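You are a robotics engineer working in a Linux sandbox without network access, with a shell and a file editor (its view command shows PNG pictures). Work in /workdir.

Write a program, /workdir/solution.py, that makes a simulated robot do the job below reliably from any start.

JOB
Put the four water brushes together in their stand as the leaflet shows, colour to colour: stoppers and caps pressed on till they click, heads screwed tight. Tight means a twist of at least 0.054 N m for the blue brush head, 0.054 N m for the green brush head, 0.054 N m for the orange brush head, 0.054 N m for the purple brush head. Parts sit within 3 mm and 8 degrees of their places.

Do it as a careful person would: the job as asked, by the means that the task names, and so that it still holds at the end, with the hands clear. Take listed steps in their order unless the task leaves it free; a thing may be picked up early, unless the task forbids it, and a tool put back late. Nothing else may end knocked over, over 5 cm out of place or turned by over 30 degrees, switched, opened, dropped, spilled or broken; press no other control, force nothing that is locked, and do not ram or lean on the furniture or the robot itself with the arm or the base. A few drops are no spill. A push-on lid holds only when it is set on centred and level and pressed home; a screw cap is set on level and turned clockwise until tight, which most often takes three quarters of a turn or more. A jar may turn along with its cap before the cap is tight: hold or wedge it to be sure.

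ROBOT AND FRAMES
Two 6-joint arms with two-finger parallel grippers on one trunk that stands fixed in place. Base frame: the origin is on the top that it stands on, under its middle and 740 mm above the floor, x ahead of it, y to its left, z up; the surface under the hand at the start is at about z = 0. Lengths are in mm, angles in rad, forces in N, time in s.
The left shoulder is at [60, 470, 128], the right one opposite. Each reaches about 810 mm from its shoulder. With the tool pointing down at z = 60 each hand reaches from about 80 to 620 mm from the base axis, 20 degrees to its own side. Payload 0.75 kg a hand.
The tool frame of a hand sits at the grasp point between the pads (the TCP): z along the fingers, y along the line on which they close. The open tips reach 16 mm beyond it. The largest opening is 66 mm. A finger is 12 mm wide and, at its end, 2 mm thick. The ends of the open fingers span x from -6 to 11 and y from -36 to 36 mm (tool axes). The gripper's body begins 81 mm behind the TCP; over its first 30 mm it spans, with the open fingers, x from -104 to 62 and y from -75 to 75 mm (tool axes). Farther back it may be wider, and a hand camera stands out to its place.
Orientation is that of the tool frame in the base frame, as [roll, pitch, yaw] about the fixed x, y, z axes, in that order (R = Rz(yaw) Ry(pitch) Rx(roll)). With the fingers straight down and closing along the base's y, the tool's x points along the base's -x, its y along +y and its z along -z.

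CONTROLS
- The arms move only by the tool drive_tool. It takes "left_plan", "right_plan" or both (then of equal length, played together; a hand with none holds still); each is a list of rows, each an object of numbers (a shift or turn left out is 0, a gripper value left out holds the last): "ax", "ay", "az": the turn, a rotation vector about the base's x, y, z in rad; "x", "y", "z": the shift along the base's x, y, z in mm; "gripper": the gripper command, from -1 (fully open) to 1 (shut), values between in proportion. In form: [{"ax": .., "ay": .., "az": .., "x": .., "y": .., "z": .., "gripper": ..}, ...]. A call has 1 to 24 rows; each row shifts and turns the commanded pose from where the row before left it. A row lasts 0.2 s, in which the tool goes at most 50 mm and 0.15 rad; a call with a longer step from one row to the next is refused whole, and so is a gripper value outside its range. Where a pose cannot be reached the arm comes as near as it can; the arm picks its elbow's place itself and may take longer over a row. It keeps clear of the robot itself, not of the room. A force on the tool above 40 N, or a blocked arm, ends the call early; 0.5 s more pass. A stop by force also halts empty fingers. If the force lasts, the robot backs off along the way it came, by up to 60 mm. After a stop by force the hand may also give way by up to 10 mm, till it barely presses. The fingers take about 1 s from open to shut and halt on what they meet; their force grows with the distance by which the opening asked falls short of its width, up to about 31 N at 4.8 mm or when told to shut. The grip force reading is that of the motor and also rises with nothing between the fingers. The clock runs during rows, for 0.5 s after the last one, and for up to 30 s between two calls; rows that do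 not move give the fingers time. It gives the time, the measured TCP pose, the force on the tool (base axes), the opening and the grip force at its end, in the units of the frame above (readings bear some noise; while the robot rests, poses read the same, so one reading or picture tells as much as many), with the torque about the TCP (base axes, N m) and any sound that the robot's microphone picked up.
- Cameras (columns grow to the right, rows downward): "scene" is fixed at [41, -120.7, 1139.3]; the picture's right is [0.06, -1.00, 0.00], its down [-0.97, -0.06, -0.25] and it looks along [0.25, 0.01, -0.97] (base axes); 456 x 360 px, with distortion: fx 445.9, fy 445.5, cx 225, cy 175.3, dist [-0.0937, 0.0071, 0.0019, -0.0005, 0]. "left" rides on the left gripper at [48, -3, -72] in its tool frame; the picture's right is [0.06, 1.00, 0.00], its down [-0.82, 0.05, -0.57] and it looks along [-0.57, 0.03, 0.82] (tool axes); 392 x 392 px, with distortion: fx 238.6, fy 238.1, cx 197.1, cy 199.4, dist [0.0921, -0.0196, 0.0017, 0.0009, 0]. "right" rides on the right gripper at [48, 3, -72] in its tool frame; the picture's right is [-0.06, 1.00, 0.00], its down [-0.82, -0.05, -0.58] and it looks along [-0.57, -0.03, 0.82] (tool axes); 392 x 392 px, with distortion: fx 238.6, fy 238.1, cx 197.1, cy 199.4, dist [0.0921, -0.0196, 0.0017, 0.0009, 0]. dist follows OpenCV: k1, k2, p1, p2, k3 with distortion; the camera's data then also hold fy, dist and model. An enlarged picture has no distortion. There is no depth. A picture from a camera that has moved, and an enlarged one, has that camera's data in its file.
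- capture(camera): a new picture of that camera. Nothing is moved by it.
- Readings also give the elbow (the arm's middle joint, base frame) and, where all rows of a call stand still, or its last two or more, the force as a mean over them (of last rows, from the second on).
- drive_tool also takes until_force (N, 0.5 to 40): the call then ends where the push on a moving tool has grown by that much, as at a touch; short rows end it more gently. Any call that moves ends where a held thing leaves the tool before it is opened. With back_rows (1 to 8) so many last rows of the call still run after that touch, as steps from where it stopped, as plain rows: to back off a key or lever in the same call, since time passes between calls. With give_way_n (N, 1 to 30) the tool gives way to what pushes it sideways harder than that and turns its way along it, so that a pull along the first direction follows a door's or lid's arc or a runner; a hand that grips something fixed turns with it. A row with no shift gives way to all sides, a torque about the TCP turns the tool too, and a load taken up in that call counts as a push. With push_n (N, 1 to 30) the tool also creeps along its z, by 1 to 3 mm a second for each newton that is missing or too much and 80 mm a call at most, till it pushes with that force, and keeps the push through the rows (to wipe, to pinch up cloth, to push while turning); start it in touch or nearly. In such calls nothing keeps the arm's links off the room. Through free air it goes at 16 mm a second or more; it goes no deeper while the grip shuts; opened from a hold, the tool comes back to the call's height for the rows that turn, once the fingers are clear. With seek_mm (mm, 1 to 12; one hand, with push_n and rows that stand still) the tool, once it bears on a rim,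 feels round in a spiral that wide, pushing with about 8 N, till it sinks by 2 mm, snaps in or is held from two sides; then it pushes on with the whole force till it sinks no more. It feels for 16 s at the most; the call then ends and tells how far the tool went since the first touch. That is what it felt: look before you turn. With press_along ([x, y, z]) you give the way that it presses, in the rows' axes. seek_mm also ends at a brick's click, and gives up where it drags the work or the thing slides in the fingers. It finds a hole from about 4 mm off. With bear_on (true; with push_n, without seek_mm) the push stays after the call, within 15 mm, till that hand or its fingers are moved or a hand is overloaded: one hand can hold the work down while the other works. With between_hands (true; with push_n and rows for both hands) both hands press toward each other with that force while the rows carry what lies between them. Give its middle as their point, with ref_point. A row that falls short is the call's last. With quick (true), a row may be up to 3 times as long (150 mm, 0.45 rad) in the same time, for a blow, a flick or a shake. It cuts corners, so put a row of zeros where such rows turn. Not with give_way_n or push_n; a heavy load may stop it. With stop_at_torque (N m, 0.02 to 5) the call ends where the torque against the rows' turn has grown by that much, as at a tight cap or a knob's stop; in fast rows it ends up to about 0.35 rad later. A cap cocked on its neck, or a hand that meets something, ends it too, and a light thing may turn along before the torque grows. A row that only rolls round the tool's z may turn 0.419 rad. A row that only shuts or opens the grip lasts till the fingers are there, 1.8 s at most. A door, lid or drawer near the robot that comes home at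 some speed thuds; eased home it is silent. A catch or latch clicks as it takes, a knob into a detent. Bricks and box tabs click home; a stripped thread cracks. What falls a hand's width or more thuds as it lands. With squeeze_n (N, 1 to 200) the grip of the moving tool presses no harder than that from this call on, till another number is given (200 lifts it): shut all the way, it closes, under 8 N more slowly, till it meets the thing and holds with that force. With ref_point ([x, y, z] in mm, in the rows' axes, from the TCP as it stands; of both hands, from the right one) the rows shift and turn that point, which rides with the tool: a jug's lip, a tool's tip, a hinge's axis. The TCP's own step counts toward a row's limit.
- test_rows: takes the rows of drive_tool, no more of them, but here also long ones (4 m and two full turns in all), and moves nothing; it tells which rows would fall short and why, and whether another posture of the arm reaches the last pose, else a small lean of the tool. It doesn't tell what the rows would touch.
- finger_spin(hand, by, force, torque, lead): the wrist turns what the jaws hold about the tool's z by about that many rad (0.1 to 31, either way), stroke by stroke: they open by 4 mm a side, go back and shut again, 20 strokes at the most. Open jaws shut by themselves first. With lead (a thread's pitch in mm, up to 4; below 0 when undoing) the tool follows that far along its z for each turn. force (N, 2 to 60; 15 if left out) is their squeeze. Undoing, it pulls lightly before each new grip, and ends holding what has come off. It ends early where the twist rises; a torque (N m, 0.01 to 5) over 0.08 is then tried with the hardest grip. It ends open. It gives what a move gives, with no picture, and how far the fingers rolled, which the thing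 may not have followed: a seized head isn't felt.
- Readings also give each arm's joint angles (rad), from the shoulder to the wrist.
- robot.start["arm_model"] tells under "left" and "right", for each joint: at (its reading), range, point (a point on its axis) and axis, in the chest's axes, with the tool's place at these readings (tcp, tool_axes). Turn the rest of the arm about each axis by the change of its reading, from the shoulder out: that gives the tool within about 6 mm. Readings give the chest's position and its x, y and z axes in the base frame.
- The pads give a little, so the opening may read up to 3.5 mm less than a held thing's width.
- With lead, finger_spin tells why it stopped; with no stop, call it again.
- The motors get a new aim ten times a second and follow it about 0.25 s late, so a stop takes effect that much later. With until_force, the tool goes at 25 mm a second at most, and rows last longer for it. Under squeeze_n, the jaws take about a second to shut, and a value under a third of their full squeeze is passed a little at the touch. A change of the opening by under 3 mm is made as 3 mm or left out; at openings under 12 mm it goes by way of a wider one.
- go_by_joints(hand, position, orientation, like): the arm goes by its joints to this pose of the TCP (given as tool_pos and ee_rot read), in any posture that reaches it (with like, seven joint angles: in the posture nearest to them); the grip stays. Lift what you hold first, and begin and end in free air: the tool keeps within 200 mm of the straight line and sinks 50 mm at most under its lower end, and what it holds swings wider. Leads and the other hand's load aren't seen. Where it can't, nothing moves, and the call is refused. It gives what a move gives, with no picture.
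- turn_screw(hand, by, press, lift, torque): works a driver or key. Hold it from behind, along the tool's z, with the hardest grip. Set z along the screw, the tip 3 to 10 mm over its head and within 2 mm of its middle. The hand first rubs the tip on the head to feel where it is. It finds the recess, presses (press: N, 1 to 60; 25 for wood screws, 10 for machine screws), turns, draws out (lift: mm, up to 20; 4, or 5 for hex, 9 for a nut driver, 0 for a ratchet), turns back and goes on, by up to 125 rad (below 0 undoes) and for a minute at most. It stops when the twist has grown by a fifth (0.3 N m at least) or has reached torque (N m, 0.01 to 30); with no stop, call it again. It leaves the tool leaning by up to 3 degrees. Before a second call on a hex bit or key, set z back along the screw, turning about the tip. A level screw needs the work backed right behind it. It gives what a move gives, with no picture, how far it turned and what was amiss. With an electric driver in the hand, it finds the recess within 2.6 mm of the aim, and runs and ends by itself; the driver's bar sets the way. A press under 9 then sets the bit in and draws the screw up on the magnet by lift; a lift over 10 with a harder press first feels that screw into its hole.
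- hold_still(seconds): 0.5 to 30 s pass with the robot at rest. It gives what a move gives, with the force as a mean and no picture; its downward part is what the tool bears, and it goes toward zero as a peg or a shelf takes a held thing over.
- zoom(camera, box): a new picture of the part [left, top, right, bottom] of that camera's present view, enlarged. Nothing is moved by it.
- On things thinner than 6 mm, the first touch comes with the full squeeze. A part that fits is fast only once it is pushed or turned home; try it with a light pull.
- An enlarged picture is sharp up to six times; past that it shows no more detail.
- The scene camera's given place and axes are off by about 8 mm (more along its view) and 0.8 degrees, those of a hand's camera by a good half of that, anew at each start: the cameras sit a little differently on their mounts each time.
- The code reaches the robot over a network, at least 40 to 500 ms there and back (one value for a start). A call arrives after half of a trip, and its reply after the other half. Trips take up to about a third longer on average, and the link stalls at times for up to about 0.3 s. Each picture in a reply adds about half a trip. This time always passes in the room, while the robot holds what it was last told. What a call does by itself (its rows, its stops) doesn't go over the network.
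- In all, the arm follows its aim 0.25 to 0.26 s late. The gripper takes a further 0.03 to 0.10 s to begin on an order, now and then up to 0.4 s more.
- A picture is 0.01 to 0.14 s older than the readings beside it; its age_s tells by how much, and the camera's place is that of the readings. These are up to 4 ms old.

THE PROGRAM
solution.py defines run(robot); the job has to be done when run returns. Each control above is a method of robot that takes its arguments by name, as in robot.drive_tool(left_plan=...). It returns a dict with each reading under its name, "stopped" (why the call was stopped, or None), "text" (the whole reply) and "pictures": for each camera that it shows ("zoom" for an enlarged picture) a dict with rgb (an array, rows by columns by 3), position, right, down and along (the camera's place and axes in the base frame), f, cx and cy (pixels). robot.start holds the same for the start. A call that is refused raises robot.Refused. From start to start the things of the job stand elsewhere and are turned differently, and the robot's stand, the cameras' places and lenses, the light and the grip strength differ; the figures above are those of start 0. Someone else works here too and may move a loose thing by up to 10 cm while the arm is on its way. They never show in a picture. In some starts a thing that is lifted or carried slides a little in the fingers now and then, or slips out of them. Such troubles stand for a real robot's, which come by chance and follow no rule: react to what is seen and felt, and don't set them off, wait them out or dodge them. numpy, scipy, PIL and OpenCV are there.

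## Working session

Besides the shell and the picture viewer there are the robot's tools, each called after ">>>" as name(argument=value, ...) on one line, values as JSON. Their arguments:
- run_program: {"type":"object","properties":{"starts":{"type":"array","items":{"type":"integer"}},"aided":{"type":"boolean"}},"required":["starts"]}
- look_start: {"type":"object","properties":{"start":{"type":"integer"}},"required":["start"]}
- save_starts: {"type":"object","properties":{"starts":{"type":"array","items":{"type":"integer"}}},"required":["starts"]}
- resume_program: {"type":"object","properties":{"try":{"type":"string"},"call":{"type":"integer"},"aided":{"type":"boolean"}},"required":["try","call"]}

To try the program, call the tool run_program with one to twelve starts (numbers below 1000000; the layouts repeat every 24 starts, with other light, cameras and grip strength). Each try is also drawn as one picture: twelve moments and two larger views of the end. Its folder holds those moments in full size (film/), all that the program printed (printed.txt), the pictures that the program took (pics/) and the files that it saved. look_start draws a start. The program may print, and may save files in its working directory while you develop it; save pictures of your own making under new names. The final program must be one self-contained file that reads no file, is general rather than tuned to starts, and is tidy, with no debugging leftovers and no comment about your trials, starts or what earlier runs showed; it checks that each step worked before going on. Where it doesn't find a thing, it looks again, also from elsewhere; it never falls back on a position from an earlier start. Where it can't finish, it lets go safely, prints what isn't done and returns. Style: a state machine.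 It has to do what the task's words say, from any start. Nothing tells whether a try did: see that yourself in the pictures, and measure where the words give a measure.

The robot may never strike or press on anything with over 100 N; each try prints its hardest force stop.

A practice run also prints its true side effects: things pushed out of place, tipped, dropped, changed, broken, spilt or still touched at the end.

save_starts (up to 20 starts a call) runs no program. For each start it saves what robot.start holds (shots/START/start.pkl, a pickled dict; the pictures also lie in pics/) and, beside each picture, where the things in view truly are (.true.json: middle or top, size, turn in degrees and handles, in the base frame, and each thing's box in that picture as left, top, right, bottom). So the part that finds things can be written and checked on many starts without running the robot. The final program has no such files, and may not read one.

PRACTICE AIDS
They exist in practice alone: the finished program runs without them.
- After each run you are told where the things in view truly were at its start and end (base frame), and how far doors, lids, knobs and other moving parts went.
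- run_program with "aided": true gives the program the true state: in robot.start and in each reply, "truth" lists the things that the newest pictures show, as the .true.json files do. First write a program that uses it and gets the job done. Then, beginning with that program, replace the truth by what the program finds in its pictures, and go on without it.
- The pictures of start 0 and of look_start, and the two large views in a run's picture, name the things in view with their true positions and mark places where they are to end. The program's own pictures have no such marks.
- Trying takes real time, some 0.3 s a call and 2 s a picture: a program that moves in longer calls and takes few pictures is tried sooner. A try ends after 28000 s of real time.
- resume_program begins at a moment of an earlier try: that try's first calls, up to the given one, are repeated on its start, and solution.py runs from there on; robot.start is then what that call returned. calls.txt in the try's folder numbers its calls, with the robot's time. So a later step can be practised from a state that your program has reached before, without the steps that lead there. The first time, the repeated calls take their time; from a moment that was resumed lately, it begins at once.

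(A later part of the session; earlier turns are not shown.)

```bash
cd /workdir; cat dev/src/z_job.py
```

```text
# ---------------------------------------------------------------- the state machine

State = enum.Enum("State", "CALIBRATE SURVEY CHOOSE FIND INSPECT TAKE LAY_ASIDE LINE_UP INSERT PRESS RELEASE "
                           "CHECK PUSH_HOME SCREW RECOVER LOCATE FINISH DONE")


class Job:
    """Each state is the method of the same name; it returns the next state or raises Trouble."""
    MOST_FAILURES, MOST_SETBACKS = 12, 60
    STAGES = {"barrel": (21.0, DROP), "stopper": (2.0,), "head": (12.0, 3.5), "cap": (14.0, 2.0)}
    TIGHT = 0.08  # N m; half as much again as the heads need

    def __init__(self, robot):
        self.robot = robot
        self.world = world = World()
        left, right = world.arms = [Arm(robot, side, world) for side in ("left", "right")]
        left.other, right.other = right, left
        self.eyes, self.planner = Eyes(world), Planner(world)
        self.part = self.arm = self.plan = self.seat = self.trouble = None
        self.views = []
        self.setbacks = 0

    def run(self, state=State.CALIBRATE):
        while state is not State.DONE:
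            DBG.state(self, state)  #DBG
            try:
                state = getattr(self, state.name.lower())()
            except (Trouble, self.robot.Refused) as trouble:
                DBG.say("TROUBLE:", trouble)  #DBG
                self.trouble, state = trouble, State.RECOVER

    # -- getting to know the table

    def calibrate(self):
        for arm in self.world.arms:
            arm.park()
        for arm in self.world.arms:
            self.eyes.calibrate(arm)
        return State.SURVEY

    def survey(self):
        world = self.world
        views = self.eyes.survey()
        leaflet = world.leaflet_shape.find(views)
        world.leaflet = leaflet and leaflet.pose
        board = world.board_shape.find([world.table_view(view) for view in views])
        world.board = board and board.pose
        world.floor = 0.0
        self.eyes.note(views)
        return State.CHOOSE

    def choose(self):
        """Takes the parts kind by kind, as the leaflet does; one that gave trouble waits for the others."""
        world = self.world
        ready = [part for part in world.parts.values() if not part.done and part.failures < self.MOST_FAILURES
                 and all(lower.done for lower in world.below(part))]
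        if not ready or self.setbacks > self.MOST_SETBACKS:
            return State.FINISH
        ready.sort(key=lambda part: (KINDS.index(part.kind), not part.placed, part.failures // 2))
        self.part = part = next((part for part in world.loose() if part.in_the_way), ready[0])
        if part.placed:
            return State.CHECK
        return State.FIND if part.pose is None else State.INSPECT

    def find(self):
        self.eyes.search(self.part, self.part.last_seen)
        return State.INSPECT

    def inspect(self):
        """Measures the part and plans its grasp; where none fits, a neighbour is to be moved first."""
        part = self.part
        only_move, part.in_the_way, part.last_seen = part.in_the_way, False, part.centre()
        self.views = self.eyes.inspect(part)
        self.plan = self.planner.indirect(part) if only_move else self.planner.grasp(part)
        if self.plan is None:
            neighbours = [] if only_move else self.world.neighbours(part, 25)
            if neighbours:
                neighbours[part.failures % len(neighbours)].in_the_way = True
            raise Trouble(f"no grasp fits the {part.name}")
        p = self.plan; DBG.say("plan", p.arm.side, p.direct, p.hold.way, p.hold.side, np.degrees(p.hold.tilt), p.hold.height, p.opening, p.cost, p.grip(p.hold.height * Z), p.posture)  #DBG
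        return State.TAKE

    # -- carrying

    def take(self):
        part, plan = self.part, self.plan
        self.arm = arm = plan.arm
        part.pose = plan.pose
        part.tried.append((arm, plan.posture))
        arm.set_opening(plan.opening)
        arm.visit([plan.above])
        pose, self.views = self.eyes.aim_at(arm, part, self.views), []
        goal, pads = pose * plan.grip.inverse(), plan.grip(plan.hold.height * Z)
        closing = goal.R[:, 1]
        arm.settle(goal.shifted((2 * part.radius + 5) * unit(Z - closing[2] * closing)), pads, 1.2, 3.0, 3)
        arm.glide(goal, 30)
        arm.settle(goal, pads, 1.5, 1.2, 2)
        arm.shut(200)
        DBG.say("shut", arm.opening, arm.reply[arm.side + "_finger_force"], goal(pads) - arm.tool()(pads), arm.force)  #DBG
        lift = arm.tool().shifted(HOVER * Z)
        if abs(arm.opening + 1.5 - plan.hold.width) > 3:
            arm.set_opening(plan.opening)
            arm.glide(lift)
            raise Trouble(f"the fingers missed the {part.name}")
        part.grip = plan.grip.shifted((arm.tool().local(pose(plan.hold.height * Z)) - pads) * [1, 0, 1])
        part.pose, part.hold, part.holder, arm.load = None, plan.hold, arm, part
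        arm.relax()
        arm.glide(lift, 60)
        self.check_hold()
        return State.LINE_UP if plan.direct else State.LAY_ASIDE

    def check_hold(self):
        arm, part = self.arm, self.part
        if arm.opening < 0.6 * part.hold.width - 2:
            part.last_seen = arm.tool().p
            part.holder = arm.load = None
            raise Trouble(f"the {part.name} slipped out")

    def lay_aside(self):
        """Lays the held part where, and as, a good grasp can reach it."""
        arm, part = self.arm, self.part
        laying, _ = self.planner.aside(arm, part, part.grip, part.last_seen, {})
        if laying is None:
            raise Trouble(f"no place to lay the {part.name}")
        pose, above = laying
        part.tried.append((arm, above))
        arm.visit([above])
        part.tried.pop()
        self.check_hold()
        goal = pose * part.grip.inverse()
        arm.glide(goal, 30, free=False)
        arm.relax()
        arm.set_opening(part.hold.width + 8)
        part.pose = part.lying(part.centre(pose) * [1, 1, 0] + part.radius * Z, np.arctan2(*pose.axis[1::-1]))
        part.holder = arm.load = None
        part.moves += 1
        arm.glide(goal.shifted(HOVER * Z), 60)
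        return State.CHOOSE

    # -- setting a part

    def aim(self, height):
        """The tool's pose that puts the held part so high above its seat.

        It stays a little on the hand's side: a touch on the far rim would bend the wrist on to that rim.
        """
        now = self.part.where()
        if self.part.kind == "barrel":
            R = max((spun(self.seat, a).R for a in (0, np.pi)), key=lambda R: R[:, 0] @ now.R[:, 0])
        else:
            R = frame_along(self.seat.axis, now.R[:, 0])
        return Pose(R, self.seat(height * Z) - self.arm.tool().axis * [0.4, 0.4, 0]) * self.part.grip.inverse()

    def height(self):
        return self.seat.local(self.part.where().p)[2]

    def slant(self):
        return angle_between(self.part.where().axis, self.seat.axis)

    def line_up(self):
        """Brings the held part over its seat, by what both cameras see of the two."""
        arm, part, eyes = self.arm, self.part, self.eyes
        self.seat, entry = self.world.seat(part), ENTRY[part.kind]
        if not self.plan.direct or norm(self.seat.local(part.where().p)[:2]) > 15 or self.slant() > rad(10):
            settings = self.plan.direct and self.planner.settings(arm, part, part.grip)
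            if not settings:
                return State.LAY_ASIDE
            part.tried.append((arm, settings[0][1]))
            arm.visit(above for _, _, above in settings)
            self.check_hold()
        for height in (12, 10, 8, 8):
            arm.glide(self.aim(entry + height))
            self.seat = eyes.measure_held(part, eyes.side_views(part, 3, arm.other, arm))
            if self.slant() > rad(10):
                raise Trouble(f"the {part.name} sits askew in the fingers")
            goal = self.aim(entry + 4)
            miss = goal(part.grip.p) - arm.tool()(part.grip.p)
            DBG.say("miss", miss, np.degrees(self.slant()))  #DBG
            if norm(miss[:2]) < 4.5 and self.slant() < rad(4.5):
                arm.settle(goal, part.grip.p, 0.5, 2.0)
                DBG.say("settled", goal(part.grip.p) - arm.tool()(part.grip.p), DBG.miss[-1][0])  #DBG
                return State.INSERT
        raise Trouble(f"the {part.name} does not line up")

    def insert(self):
        arm, part = self.arm, self.part
        arm.sounds = ""
        for height in self.STAGES[part.kind]:
            arm.glide(self.aim(height), 20, free=False)
            DBG.say("stage", height, self.seat.local(part.where().p), arm.force, arm.sounds, arm.opening)  #DBG
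            if self.height() > height + 4.5:
                arm.push(self.aim(self.height()), part.where().p, -12 * self.seat.axis)
                DBG.say("pushed", height, self.seat.local(part.where().p), arm.force, arm.sounds, arm.opening)  #DBG
                arm.relax()
            self.check_hold()
            if self.height() > height + 4.5:
                arm.glide(self.aim(ENTRY[part.kind] + 12))
                raise Trouble(f"the {part.name} is caught on a rim")
        if part.kind in ("stopper", "cap"):
            return State.PRESS
        arm.relax()
        return State.RELEASE

    def listen(self):
        """A snap tells that the part has gone home, a pop that it has come out again."""
        heard = self.arm.sounds.replace("click", "snap")
        if "snap" in heard or "pop" in heard:
            self.part.fastened = heard.rfind("snap") > heard.rfind("pop")

    def bear_down(self, goal, point, most):
        """Presses harder and harder, up to a force, until the part snaps home; then eases off."""
        arm = self.arm
        for force in range(12, 2 * most + 8, 8):
            reply = arm.push(goal, point, -force * self.seat.axis)
            sunk = self.seat.local(arm.tool().p) - self.seat.local(goal.p)
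            DBG.say("press", force, sunk, arm.force, arm.sounds, arm.opening)  #DBG
            self.listen()
            if (arm.sounds and self.part.fastened) or reply["stopped"] or norm(arm.force) > most or norm(sunk) > 7:
                break
        arm.push(arm.tool(), point, -4 * self.seat.axis)

    def press(self):
        self.bear_down(self.aim(0), self.seat.p, 26)
        return State.RELEASE

    def release(self):
        arm, part = self.arm, self.part
        arm.set_opening(part.hold.width + 9)
        part.pose, part.placed, part.holder, arm.load = self.seat, True, None, None
        back = -arm.tool().axis
        arm.draw_back([32 * back + 6 * Z, 55 * back + 12 * Z])
        self.listen()
        self.views = self.eyes.side_views(part, 2, arm.other, arm)
        return State.CHECK

    def check(self):
        """Measures how a set part sits, and decides what it still needs."""
        part, world = self.part, self.world
        views, self.views = self.views, []
        if not views:
            arm = world.nearest_arm(part.pose.p)
            arm = arm.other if part.failures % 4 == 3 else arm
            arm.other.park()
            views = self.eyes.side_views(part, 2, arm)
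        self.seat, pose = self.eyes.measure_set(part, views)
        if pose is None:
            part.doubts += 1
            if part.doubts % 3 == 0:
                part.last_seen, part.pose, part.placed, part.fastened = self.seat.p, None, False, False
            raise Trouble(f"the {part.name} is not seen in its place")
        height = self.seat.local(pose.p)[2]
        part.pose = pose if part.kind == "barrel" else self.seat * Pose(p=max(height, 0) * Z)
        world.stand_shape.filled.add(part.colour)
        DBG.say("truth", DBG.versus(part, pose))  #DBG
        if part.kind == "barrel":
            part.done = height < 2.5
        else:
            part.done = height < 1.2 + 0.6 * part.pushes if part.fastened else height < 0.6 and part.pushes > 1
        if part.done:
            part.pose = pose if part.kind == "barrel" else self.seat
            return State.CHOOSE
        if part.pushes > 4:
            part.failures = self.MOST_FAILURES
            return State.CHOOSE
        return State.SCREW if part.kind == "head" else State.PUSH_HOME

    # -- making it fast

    def push_home(self):
        """Presses a part from above with the tips of the shut fingers."""
        part, tips = self.part, np.array([PAD_MIDDLE, 0, 16.0])
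        ways = self.planner.from_above(part, part.length, tips, 30, (0, 8, 16, 24))
        if not ways:
            raise Trouble(f"the {part.name} is out of reach")
        self.arm, q, above = ways[0]
        arm, goal = self.arm, self.arm.chain.forward(q)
        part.tried.append((arm, q))
        arm.sounds = ""
        arm.set_opening(0)
        arm.visit([above])
        arm.settle(goal.shifted(5 * Z), tips, 0.7, 2.0)
        arm.glide(goal, 20, free=False)
        self.bear_down(goal, goal(tips), 12 if part.kind == "barrel" else 22 if part.fastened else 30)
        part.pushes += 1
        arm.glide(arm.chain.forward(above))
        return State.CHECK

    def screw(self):
        """Turns a head on from above, stroke by stroke, until the twist has stopped the hand twice running."""
        part = self.part
        for arm, q, above in self.planner.from_above(part, 23 - self.height(), 0 * Z, 62, (0, 2, 4, 6)):
            first, last = self.planner.sweep(arm, q, part)
            if last - first > 1.5:
                break
        else:
            raise Trouble(f"the {part.name} cannot be turned")
        self.arm, way = arm, arm.chain.sign[5]
        part.tried.append((arm, q.copy()))
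        q[5] = above[5] = way * first
        goal = arm.chain.forward(q)
        DBG.say("sweep", arm.side, first, last, q)  #DBG
        arm.set_opening(28)
        arm.visit([above])
        arm.settle(goal.shifted(38 * Z), 0 * Z, 1.0, 3.0, 3)
        arm.glide(goal, 30)
        turned, stops = 0.0, 0
        while stops < 2 and turned < 32:
            arm.settle(goal, 0 * Z, 0.7, 1.5, 4)
            arm.shut(200)
            if abs(arm.opening + 1.5 - 2 * part.radius) > 2.5:
                raise Trouble(f"the fingers missed the {part.name}")
            angle, stopped = arm.twist(min(last - first, 1.2) if stops else last - first, 0.2, stop_at_torque=self.TIGHT)
            DBG.say("twist", angle, stopped, arm.reply[arm.side + "_moment"], arm.opening, self.seat.local(arm.tool().p))  #DBG
            turned += angle
            stops = stops + 1 if stopped and ("torque" in stopped or "left the tool" in stopped) else 0
            arm.set_opening(28)
            if arm.twist(first - way * arm.command[5], 0.4)[1]:
                raise Trouble("the hand met something as it turned back")
        part.fastened = stops == 2
        part.pushes += 1
        arm.glide(arm.chain.forward(above), 50)
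        return State.CHECK

    # -- troubles and the end

    def withdraw(self, arm):
        """Takes a hand out from among things: straight up with a load, backwards without."""
        if self.world.clearance(arm, arm.true_angles()) < (25 if arm.load else 8):
            arm.relax()
            if arm.load:
                arm.draw_back([25 * Z, 45 * Z, 70 * Z])
            else:
                arm.set_opening(max(arm.opening, 2 * self.part.radius + 7))
                arm.draw_back([10 * Z - reach * arm.tool().axis for reach in (35, 55)] + [45 * Z])

    def recover(self):
        """Frees the hand after a trouble, and decides from where to go on."""
        self.setbacks += 1
        self.views, part = [], self.part
        if self.setbacks > (self.MOST_SETBACKS + 5 if part else 4):
            return State.FINISH
        if part is None:
            return State.CALIBRATE
        part.failures += 1
        if part.holder:
            self.check_hold()
        for arm in self.world.arms:
            self.withdraw(arm)
        if part.holder and (part.failures % 3 == 0 or part.failures >= self.MOST_FAILURES or self.setbacks > self.MOST_SETBACKS):
            return State.LAY_ASIDE
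        if isinstance(self.trouble, StandMoved):
            return State.LOCATE
        return State.LINE_UP if part.holder else State.CHOOSE

    def locate(self):
        part = self.part
        arm = part.holder.other if part.holder else self.world.nearest_arm(self.world.stand.p)
        self.eyes.locate_stand(arm)
        self.eyes.sight_stand(arm, Eyes.STAND_LOOKS[:3])
        return State.LINE_UP if part.holder else State.CHOOSE

    def finish(self):
        """Lays down what is still held, takes the hands away and tells what is not done."""
        for step in [self.lay_aside for arm in self.world.arms if arm.load] + [arm.park for arm in self.world.arms]:
            try:
                step()
            except (Trouble, self.robot.Refused) as trouble:
                print(f"While clearing away: {trouble}.")
        left = [part.name for part in self.world.parts.values() if not part.done]
        print("Not done: " + ", ".join(left) if left else "All four brushes are put together.")
        return State.DONE


def run(robot):
    DBG.launch(robot); return  #DBG
    Job(robot).run()
```

```bash
cd /workdir; cat dev/src/a_geometry.py dev/src/b_vision.py
```

```text
"""Puts four water brushes together in their stand.

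Both arms first calibrate themselves on the stand and survey the table. Then each part is
picked up, turned upright, lined up by the hand camera, seated and checked, in the order of
the leaflet: barrels, stoppers, heads, caps. Lengths are in mm, angles in rad.
"""
import copy
import enum
import itertools
import numpy as np
import cv2
from scipy.optimize import least_squares
from scipy.spatial.transform import Rotation
import os, pickle, time  #DBG

# ---------------------------------------------------------------- geometry

X, Y, Z = np.eye(3)
rad = np.radians
norm = np.linalg.norm


def unit(v):
    return v / (norm(v, axis=-1, keepdims=True) + 1e-12)


def rot_x(a):
    c, s = np.cos(a), np.sin(a)
    return np.array([[1, 0, 0], [0, c, -s], [0, s, c]])


def rot_y(a):
    c, s = np.cos(a), np.sin(a)
    return np.array([[c, 0, s], [0, 1, 0], [-s, 0, c]])


def rot_z(a):
    c, s = np.cos(a), np.sin(a)
    return np.array([[c, -s, 0], [s, c, 0], [0, 0, 1]])


def turn(v):
    return cv2.Rodrigues(np.array(v, float))[0]


def turn_of(R):
    return Rotation.from_matrix(R).as_rotvec()


def wrap(a):
    return (a + np.pi) % (2 * np.pi) - np.pi


def angle_between(a, b):
    return float(np.arccos(np.clip(unit(a) @ unit(b), -1, 1)))


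def frame_along(z, x_hint):
    """Axes with the given z, and x as near as may be to the hint."""
    z = unit(np.asarray(z, float))
    y = np.cross(z, x_hint)
    y = unit(y if norm(y) > 1e-6 else np.cross(z, np.roll(x_hint, 1)))
    return np.column_stack([np.cross(y, z), y, z])


class Pose:
    """A rigid placement: axes R and origin p."""

    def __init__(self, R=None, p=(0, 0, 0)):
        self.R = np.eye(3) if R is None else R
        self.p = np.array(p, float)

    def __mul__(self, other):
        return Pose(self.R @ other.R, self.p + self.R @ other.p)

    def __call__(self, points):
        return np.asarray(points, float) @ self.R.T + self.p

    def inverse(self):
        return Pose(self.R.T, -self.p @ self.R)

    def local(self, points):
        return (np.asarray(points, float) - self.p) @ self.R

    def shifted(self, shift):
        return Pose(self.R, self.p + shift)

    def nudged(self, step):
        """The pose after a shift (step[:3]) and a turn (step[3:]) in its own axes."""
        return Pose(self.R @ turn(step[3:]), self.p + self.R @ step[:3])

    def step_to(self, other):
        return np.r_[self.local(other.p), turn_of(self.R.T @ other.R)]

    @property
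    def axis(self):
        return self.R[:, 2]


def flat_pose(x, y, yaw):
    return Pose(rot_z(yaw), (x, y, 0))


def yaw_of(pose):
    return float(np.arctan2(pose.R[1, 0], pose.R[0, 0]))


def pointing(azimuth, dip, roll=0.0):
    """Tool axes that point along an azimuth, dipped below level; at roll 0 the camera is below."""
    return rot_z(azimuth) @ rot_y(dip) @ rot_x(roll) @ rot_y(np.pi / 2)


class Chain:
    """Kinematics of one six-joint arm."""
    UPPER = np.array([59.55, 0, 300.0])
    FORE = 300.0
    HAND = 199.75
    TOOL = rot_y(np.pi / 2)
    MASS = (0.9, 0.75, 0.9)

    def __init__(self, model, chest):
        keep = [0, 1, 3, 4, 5, 6]
        self.low, self.high = np.array(model["range"], float)[keep].T
        self.shoulder = np.array(model["point"][1], float) + [0, 0, round(chest[2])]
        mirror = np.sign(model["axis"][0][2])
        self.sign = np.array([mirror, 1, 1, mirror, 1, mirror])

    def links(self, q):
        """The tool's pose, a point on each joint's axis, and the axes."""
        q = q * self.sign
        waist = rot_z(q[0])
        upper = waist @ rot_y(q[1])
        fore = upper @ rot_y(q[2] - np.pi / 2)
        rolled = fore @ rot_x(q[3])
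        hand = rolled @ rot_y(q[4]) @ rot_x(q[5])
        elbow = self.shoulder + upper @ self.UPPER
        wrist = elbow + fore[:, 0] * self.FORE
        points = np.array([self.shoulder, self.shoulder, elbow, wrist, wrist, wrist])
        axes = np.array([Z, waist[:, 1], waist[:, 1], fore[:, 0], rolled[:, 1], hand[:, 0]])
        return Pose(hand @ self.TOOL, wrist + hand[:, 0] * self.HAND), points, axes * self.sign[:, None]

    def forward(self, q):
        return self.links(q)[0]

    def jacobian(self, q):
        tool, points, axes = self.links(q)
        return np.vstack([np.cross(axes, tool.p - points).T, axes.T])

    def weight_torque(self, q):
        """What the arm's own weight puts on each joint, in N m."""
        tool, points, axes = self.links(q)
        shoulder, elbow, wrist = points[1:4]
        centres = (shoulder + 0.75 * (elbow - shoulder), (elbow + wrist) / 2, wrist + 85 * tool.axis)
        torque = np.zeros(6)
        for mass, centre, n in zip(self.MASS, centres, (2, 3, 6)):
            arm = centre - points[:n]
            torque[:n] += 0.00981 * mass * (axes[:n, 1] * arm[:, 0] - axes[:n, 0] * arm[:, 1])
        return torque

    def inverse(self, tool):
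        """Both wrist solutions, or none where the pose is out of reach."""
        w = tool.p - tool.axis * self.HAND - self.shoulder
        out, reach, upper = np.hypot(w[0], w[1]), norm(w), norm(self.UPPER)
        if not 60 < reach < upper + self.FORE - 0.01:
            return []
        waist = np.arctan2(w[1], w[0])
        rise = np.arctan2(w[2], out) + np.arccos((upper ** 2 + reach ** 2 - self.FORE ** 2) / (2 * upper * reach))
        lean = np.arctan2(self.UPPER[2], self.UPPER[0]) - rise
        dip = np.arctan2(upper * np.sin(rise) - w[2], out - upper * np.cos(rise))
        M = (rot_z(waist) @ rot_y(dip)).T @ tool.R @ self.TOOL.T
        bend = np.arccos(np.clip(M[0, 0], -1, 1))
        return [self.sign * [waist, lean, dip - lean + np.pi / 2, np.arctan2(s * M[1, 0], -s * M[2, 0]),
                             s * bend, np.arctan2(s * M[0, 1], s * M[0, 2])] for s in (1, -1)]

    def room(self, q):
        """How far the joints are from their nearest end."""
        return float(min((q - self.low).min(), (self.high - q).min()))

    def postures(self, tool, margin=0.1):
        return [q for q in self.inverse(tool) if self.room(q) > margin and q[2] > 0.42]

    def nearest(self, tool, near):
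        found = [near + wrap(q - near) for q in self.inverse(tool)]
        return min(found, key=lambda q: np.abs(q - near).sum()) if found else None

    def blend(self, tool, q_read, trust):
        """Joint angles that agree best with a pose reading and with angles known to within trust."""
        q = q_read.copy()
        weight = np.repeat([1 / 0.15, 1 / 0.001], 3)
        for _ in range(2):
            now = self.forward(q)
            miss = np.r_[tool.p - now.p, turn_of(tool.R @ now.R.T)]
            A = np.vstack([self.jacobian(q) * weight[:, None], np.eye(6) / trust])
            q = q + np.linalg.lstsq(A, np.r_[miss * weight, (q_read - q) / trust], rcond=None)[0]
        return q


# ---------------------------------------------------------------- pictures

COLOURS = ("blue", "green", "orange", "purple")
DARK, LIGHT, PAPER = "dark", "light", "paper"


def likeness(rgb, colour):
    """How much pixels look like a colour: about 0 for wood and 1 for the colour itself."""
    r, g, b = (np.log(rgb[..., i] + 10.0) for i in range(3))
    if colour == "blue":
        value = np.minimum(0.35 - 1.2 * (r - g), 0.45 - 1.2 * (g - b))
    elif colour == "green":
        value = np.minimum(0.27 - 1.05 * (r - g), 0.1 + 1.5 * (g - b))
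    elif colour == "purple":
        value = np.minimum(0.35 - 0.97 * (g - b), 0.1 + 1.7 * (r - g))
    elif colour == "orange":
        value = np.minimum((0.25 * rgb[..., 0] + 0.5 * rgb[..., 1] - rgb[..., 2] - 15) / 45, 5 * (r - g))
    elif colour == PAPER:
        value = np.minimum(1.3 - 3.5 * np.abs(r - g) - 1.2 * np.abs(g - b - 0.1), 1.5 * (g - 3.9))
    else:
        return r * (-0.8 if colour == DARK else 1.6)
    return np.clip(value, -0.1, 1.2)


def finger_outline(opening):
    """Corners of the two fingers in the tool frame."""
    levels = ((16, -2, 7, 2), (0, -8, 11, 10), (-20, -17, 21, 19), (-38, -25, 31, 26), (-62, -22, 27, 27))
    return [np.array([(x, side * (opening / 2 + y), z) for z, back, front, thick in levels
                      for x in (back, front) for y in (0, thick)], float) for side in (1, -1)]


class View:
    """A picture without distortion, with the place of its camera."""

    def __init__(self, picture, camera, tool, opening):
        self.rgb = np.asarray(picture["rgb"], np.float32)
        self.f = np.array([picture["f"], picture.get("fy", picture["f"])], float)
        self.centre = np.array([picture["cx"], picture["cy"]], float)
        self.size = np.array(self.rgb.shape[1::-1])
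        self.camera, self.tool = camera, tool
        self.maps = {}
        self.open = np.ones(self.rgb.shape[:2], np.float32)
        for finger in finger_outline(opening):
            self.hide(tool(finger), 1.0)

    def project(self, points):
        local = self.camera.local(points)
        return local[..., :2] / np.maximum(local[..., 2:], 1.0) * self.f + self.centre

    def rays(self, pixels):
        flat = (np.asarray(pixels, float) - self.centre) / self.f
        return unit(np.concatenate([flat, np.ones_like(flat[..., :1])], -1)) @ self.camera.R.T

    def on_level(self, pixels, height):
        rays = self.rays(pixels)
        return self.camera.p + rays * (height - self.camera.p[2]) / np.minimum(rays[..., 2:], -1e-3)

    def scale(self, point):
        """Pixels per mm at a point."""
        return self.f[0] / max(self.camera.local(point)[2], 1.0)

    def hull(self, points):
        """The outline of a convex thing, cut off just ahead of the camera."""
        depth = self.camera.local(points)[:, 2] - 15
        front, back = points[depth > 0], points[depth <= 0]
        t = (depth[depth > 0, None] / (depth[depth > 0, None] - depth[depth <= 0]))[..., None]
        cuts = (front[:, None] * (1 - t) + back * t).reshape(-1, 3)
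        return cv2.convexHull(np.clip(self.project(np.vstack([front, cuts])), -3e4, 3e4).round().astype(np.int32))

    def hide(self, corners, margin):
        """Marks what lies behind a convex thing as not seen."""
        depth = self.camera.local(corners)[:, 2]
        if depth.max() > 20:
            hull = self.hull(corners)
            cv2.fillConvexPoly(self.open, hull, 0)
            cv2.polylines(self.open, [hull], True, 0, max(1, int(2 * margin * self.f[0] / max(depth.mean(), 60))))

    def without(self, things, margin=0.7):
        """A copy in which what lies behind the given convex things is not seen."""
        view = copy.copy(self)
        view.open = self.open.copy()
        for corners in things:
            view.hide(corners, margin)
        return view

    def sample(self, image, pixels, border=None):
        grid = np.clip(pixels, -1e3, 1e4).reshape(-1, pixels.shape[-2], 2).astype(np.float32)
        mode = cv2.BORDER_REPLICATE if border is None else cv2.BORDER_CONSTANT
        out = [cv2.remap(image, grid[i:i + 30000], None, cv2.INTER_LINEAR, borderMode=mode, borderValue=border or 0)
               for i in range(0, len(grid), 30000)]
        return np.concatenate(out).reshape(pixels.shape[:-1] + image.shape[2:])

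    def sees(self, points):
        return self.sample(self.open, self.project(points), 0) > 0.99

    def map(self, colour):
        if colour not in self.maps:
            self.maps[colour] = likeness(cv2.GaussianBlur(self.rgb, (0, 0), 0.7), colour).astype(np.float32)
        return self.maps[colour]


class Edges:
    """Points on a thing's edges, in its own frame, each with the edge's direction, the way to its
    inner side, and the colour that this side has."""

    def __init__(self, points, along, inward, colours):
        self.points, self.along, self.inward = (np.array(a, float).reshape(-1, 3) for a in (points, along, inward))
        self.colours = np.array(colours)

    @staticmethod
    def joined(many):
        return Edges(*(np.concatenate([getattr(e, name) for e in many]) for name in ("points", "along", "inward", "colours")))

    @staticmethod
    def line(a, b, inward, colour, n):
        a, b = np.array(a, float), np.array(b, float)
        return Edges(np.linspace(a, b, n + 2)[1:-1], [unit(b - a)] * n, [inward] * n, [colour] * n)

    @staticmethod
    def circle(centre, radius, colour, n, inward=None):
        out = np.array([rot_z(a) @ X for a in np.arange(n) * 2 * np.pi / n])
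        return Edges(centre + radius * out, np.cross(Z, out), -out if inward is None else [inward] * n, [colour] * n)

    def only(self, keep):
        return Edges(self.points[keep], self.along[keep], self.inward[keep], self.colours[keep])

    def in_view(self, view, pose):
        """Their pixels and the outward normals in the picture."""
        pixels = view.project(pose(self.points))
        along = unit(view.project(pose(self.points + 0.05 * self.along)) - pixels)
        normals = np.column_stack([along[:, 1], -along[:, 0]])
        inward = view.project(pose(self.points + 0.05 * self.inward)) - pixels
        return pixels, normals * np.where((inward * normals).sum(1) > 0, -1, 1)[:, None]


def find_edges(view, pixels, normals, colours, reach):
    """For each point, how far along its normal the picture shows the edge, and whether it does."""
    step, half = 0.5, 4
    n = int(np.ceil(reach / step)) + 2 * half
    offsets = np.arange(-n, n + 1) * step
    places = pixels[:, None] + normals[:, None] * offsets[None, :, None]
    profile = sum(view.sample(view.rgb, places + side * normals[:, None, ::-1] * [1, -1]) for side in (-1, 0, 1)) / 3
    value = np.zeros(profile.shape[:2])
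    for colour in set(colours):
        value[colours == colour] = likeness(profile[colours == colour], colour)
    total = np.cumsum(np.dstack([value, np.log(profile + 10)]), 1)
    at = np.arange(2 * half, len(offsets) - 2 * half)
    drops = ((total[:, at - 1] - total[:, at - half - 2]) - (total[:, at + half + 1] - total[:, at])) / (half + 1)
    shading = np.minimum(np.abs(drops[..., 1:]).max(2), 0.5) * np.isin(colours, COLOURS)[:, None]
    drop = drops[..., 0] + 0.45 * shading * np.clip(drops[..., 0] / 0.07, 0, 1)
    best = np.argmax(drop * (1 - 0.25 * (offsets[at] / reach) ** 2), 1)
    rows, k = np.arange(len(pixels)), at[best]
    window = profile[rows[:, None], k[:, None] + np.arange(-half - 1, half + 2)]
    inner, outer = window[:, :2].mean(1), window[:, -2:].mean(1)
    contrast = inner - outer
    share = np.einsum("nkc,nc->nk", window[:, 1:-1] - outer[:, None], contrast) / ((contrast ** 2).sum(1)[:, None] + 1)
    share = np.clip(share, -0.1, 1.1)
    found = offsets[k] + step * (share.sum(1) - half - 0.5)
    seen = view.sample(view.open, (pixels + normals * found[:, None])[None], 0)[0] > 0.99
    return found, seen & (drop[rows, best] > 0.17)


class Fit:
    """A fitted pose, the share of the edge points in view that agree with it, and their number."""

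    def __init__(self, pose, share=0.0, count=0, information=None):
        self.pose, self.share, self.count, self.information = pose, share, count, information


class Body:
    """A shape to be fitted: the views of it, the pose to start from, and how far it may be from a prior
    pose (a 6 x 6 covariance or six deviations, in its own axes)."""

    def __init__(self, shape, views, start, spread, prior=None):
        spread = np.asarray(spread, float)
        self.shape, self.views, self.start, self.prior = shape, views, start, prior or start
        self.stiffness = np.linalg.inv(spread) if spread.ndim == 2 else np.diag(spread ** -2.0)

    def shifted(self, shift):
        body = copy.copy(self)
        body.start, body.prior = self.start.shifted(shift), self.prior.shifted(shift)
        return body


def edge_equations(shape, view, pose, reach):
    """How many edge points are in view, and for those that are found: their slopes against the pose, a
    sideways shift of the camera and a swelling of the outline, their misses, and the width allowed."""
    edges = shape.edges(view, pose)
    if len(edges.points):
        edges = edges.only(view.sees(pose(edges.points)[None])[0])
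    if len(edges.points) == 0:
        return 0, np.zeros((0, 11))
    scale = view.scale(pose(edges.points.mean(0)))
    pixels, normals = edges.in_view(view, pose)
    found, good = find_edges(view, pixels, normals, edges.colours, max(2.0, reach * scale))
    steps = np.diag([0.01] * 3 + [1e-4] * 3)
    slopes = [((view.project(pose.nudged(s)(edges.points)) - pixels) * normals).sum(1) / s.sum() for s in steps]
    swell, width = (np.full(len(found), v) for v in (0.25 + 0.05 * scale, max(0.45, 0.22 * reach * scale)))
    return len(found), np.column_stack([*slopes, -scale * normals, swell, found, width])[good] / (0.8 + 0.08 * scale)


def fit_together(bodies, reaches, slacks):
    """Moves shapes till their edges lie on those in the same views; returns a fit for each.

    reaches: how far from a shape an edge is sought, in mm, round by round.
    slacks: for each view, how far its camera may be off sideways; that is fitted along.
    """
    n, poses, fits = 6 * len(bodies), [body.start for body in bodies], []
    stiffness, errors = np.eye(n + 3 * len(slacks)), np.zeros((len(slacks), 3))
    for i, body in enumerate(bodies):
        stiffness[6 * i:6 * i + 6, 6 * i:6 * i + 6] = body.stiffness
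    for reach in reaches:
        blocks, totals = [], np.zeros(len(bodies))
        for (i, body), (k, slack) in itertools.product(enumerate(bodies), enumerate(slacks)):
            view = copy.copy(body.views[k])
            view.camera = view.camera.shifted(view.camera.R[:, :2] @ errors[k, :2] * slack)
            count, rows = edge_equations(body.shape, view, poses[i], reach)
            block = np.zeros((len(rows), len(stiffness) + 3))
            block[:, 6 * i:6 * i + 6], block[:, n + 3 * k:n + 3 * k + 3] = rows[:, :6], rows[:, 6:9] * [slack, slack, 1]
            block[:, -3:-1], block[:, -1] = rows[:, 9:], i
            blocks.append(block)
            totals[i] += count
        table = np.vstack(blocks)
        if len(table) < 8:
            return [Fit(pose) for pose in poses]
        J, (miss, width, owner) = table[:, :-3], table[:, -3:].T
        pull = np.concatenate([pose.step_to(body.prior) for pose, body in zip(poses, bodies)] + [-errors.ravel()])
        step = np.zeros(len(pull))
        for widen in (3, 2, 1.4, 1, 1, 1):
            weight = 1 / (1 + ((miss - J @ step) / (widen * width)) ** 2) ** 1.5
            information = J.T @ (J * weight[:, None])
            step = np.linalg.solve(information + stiffness, J.T @ (weight * miss) + stiffness @ pull)
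        errors += step[n:].reshape(-1, 3) * [1, 1, 0]
        poses = [pose.nudged(step[6 * i:6 * i + 6]) for i, pose in enumerate(poses)]
        counts = np.bincount(owner[np.abs(miss - J @ step) < 1.0].astype(int), minlength=len(bodies))
        fits = [Fit(pose, count / max(total, 1), count, information[:6, :6]) for pose, count, total in zip(poses, counts, totals)]
        DBG.slack = errors[:, :2] * np.array(slacks)[:, None]  #DBG
    return fits


def fit_pose(shape, views, start, spread, reaches):
    """Fits one shape; the last view counts as exact."""
    return fit_together([Body(shape, views, start, spread)], reaches, [1.0] * (len(views) - 1) + [0.0])[0]


def blobs(mask, least):
    """Pixel lists of the patches in a mask."""
    count, labels, stats, _ = cv2.connectedComponentsWithStats(mask.astype(np.uint8))
    return [np.argwhere(labels == i)[:, ::-1].astype(float) for i in range(1, count) if stats[i, 4] >= least]
```

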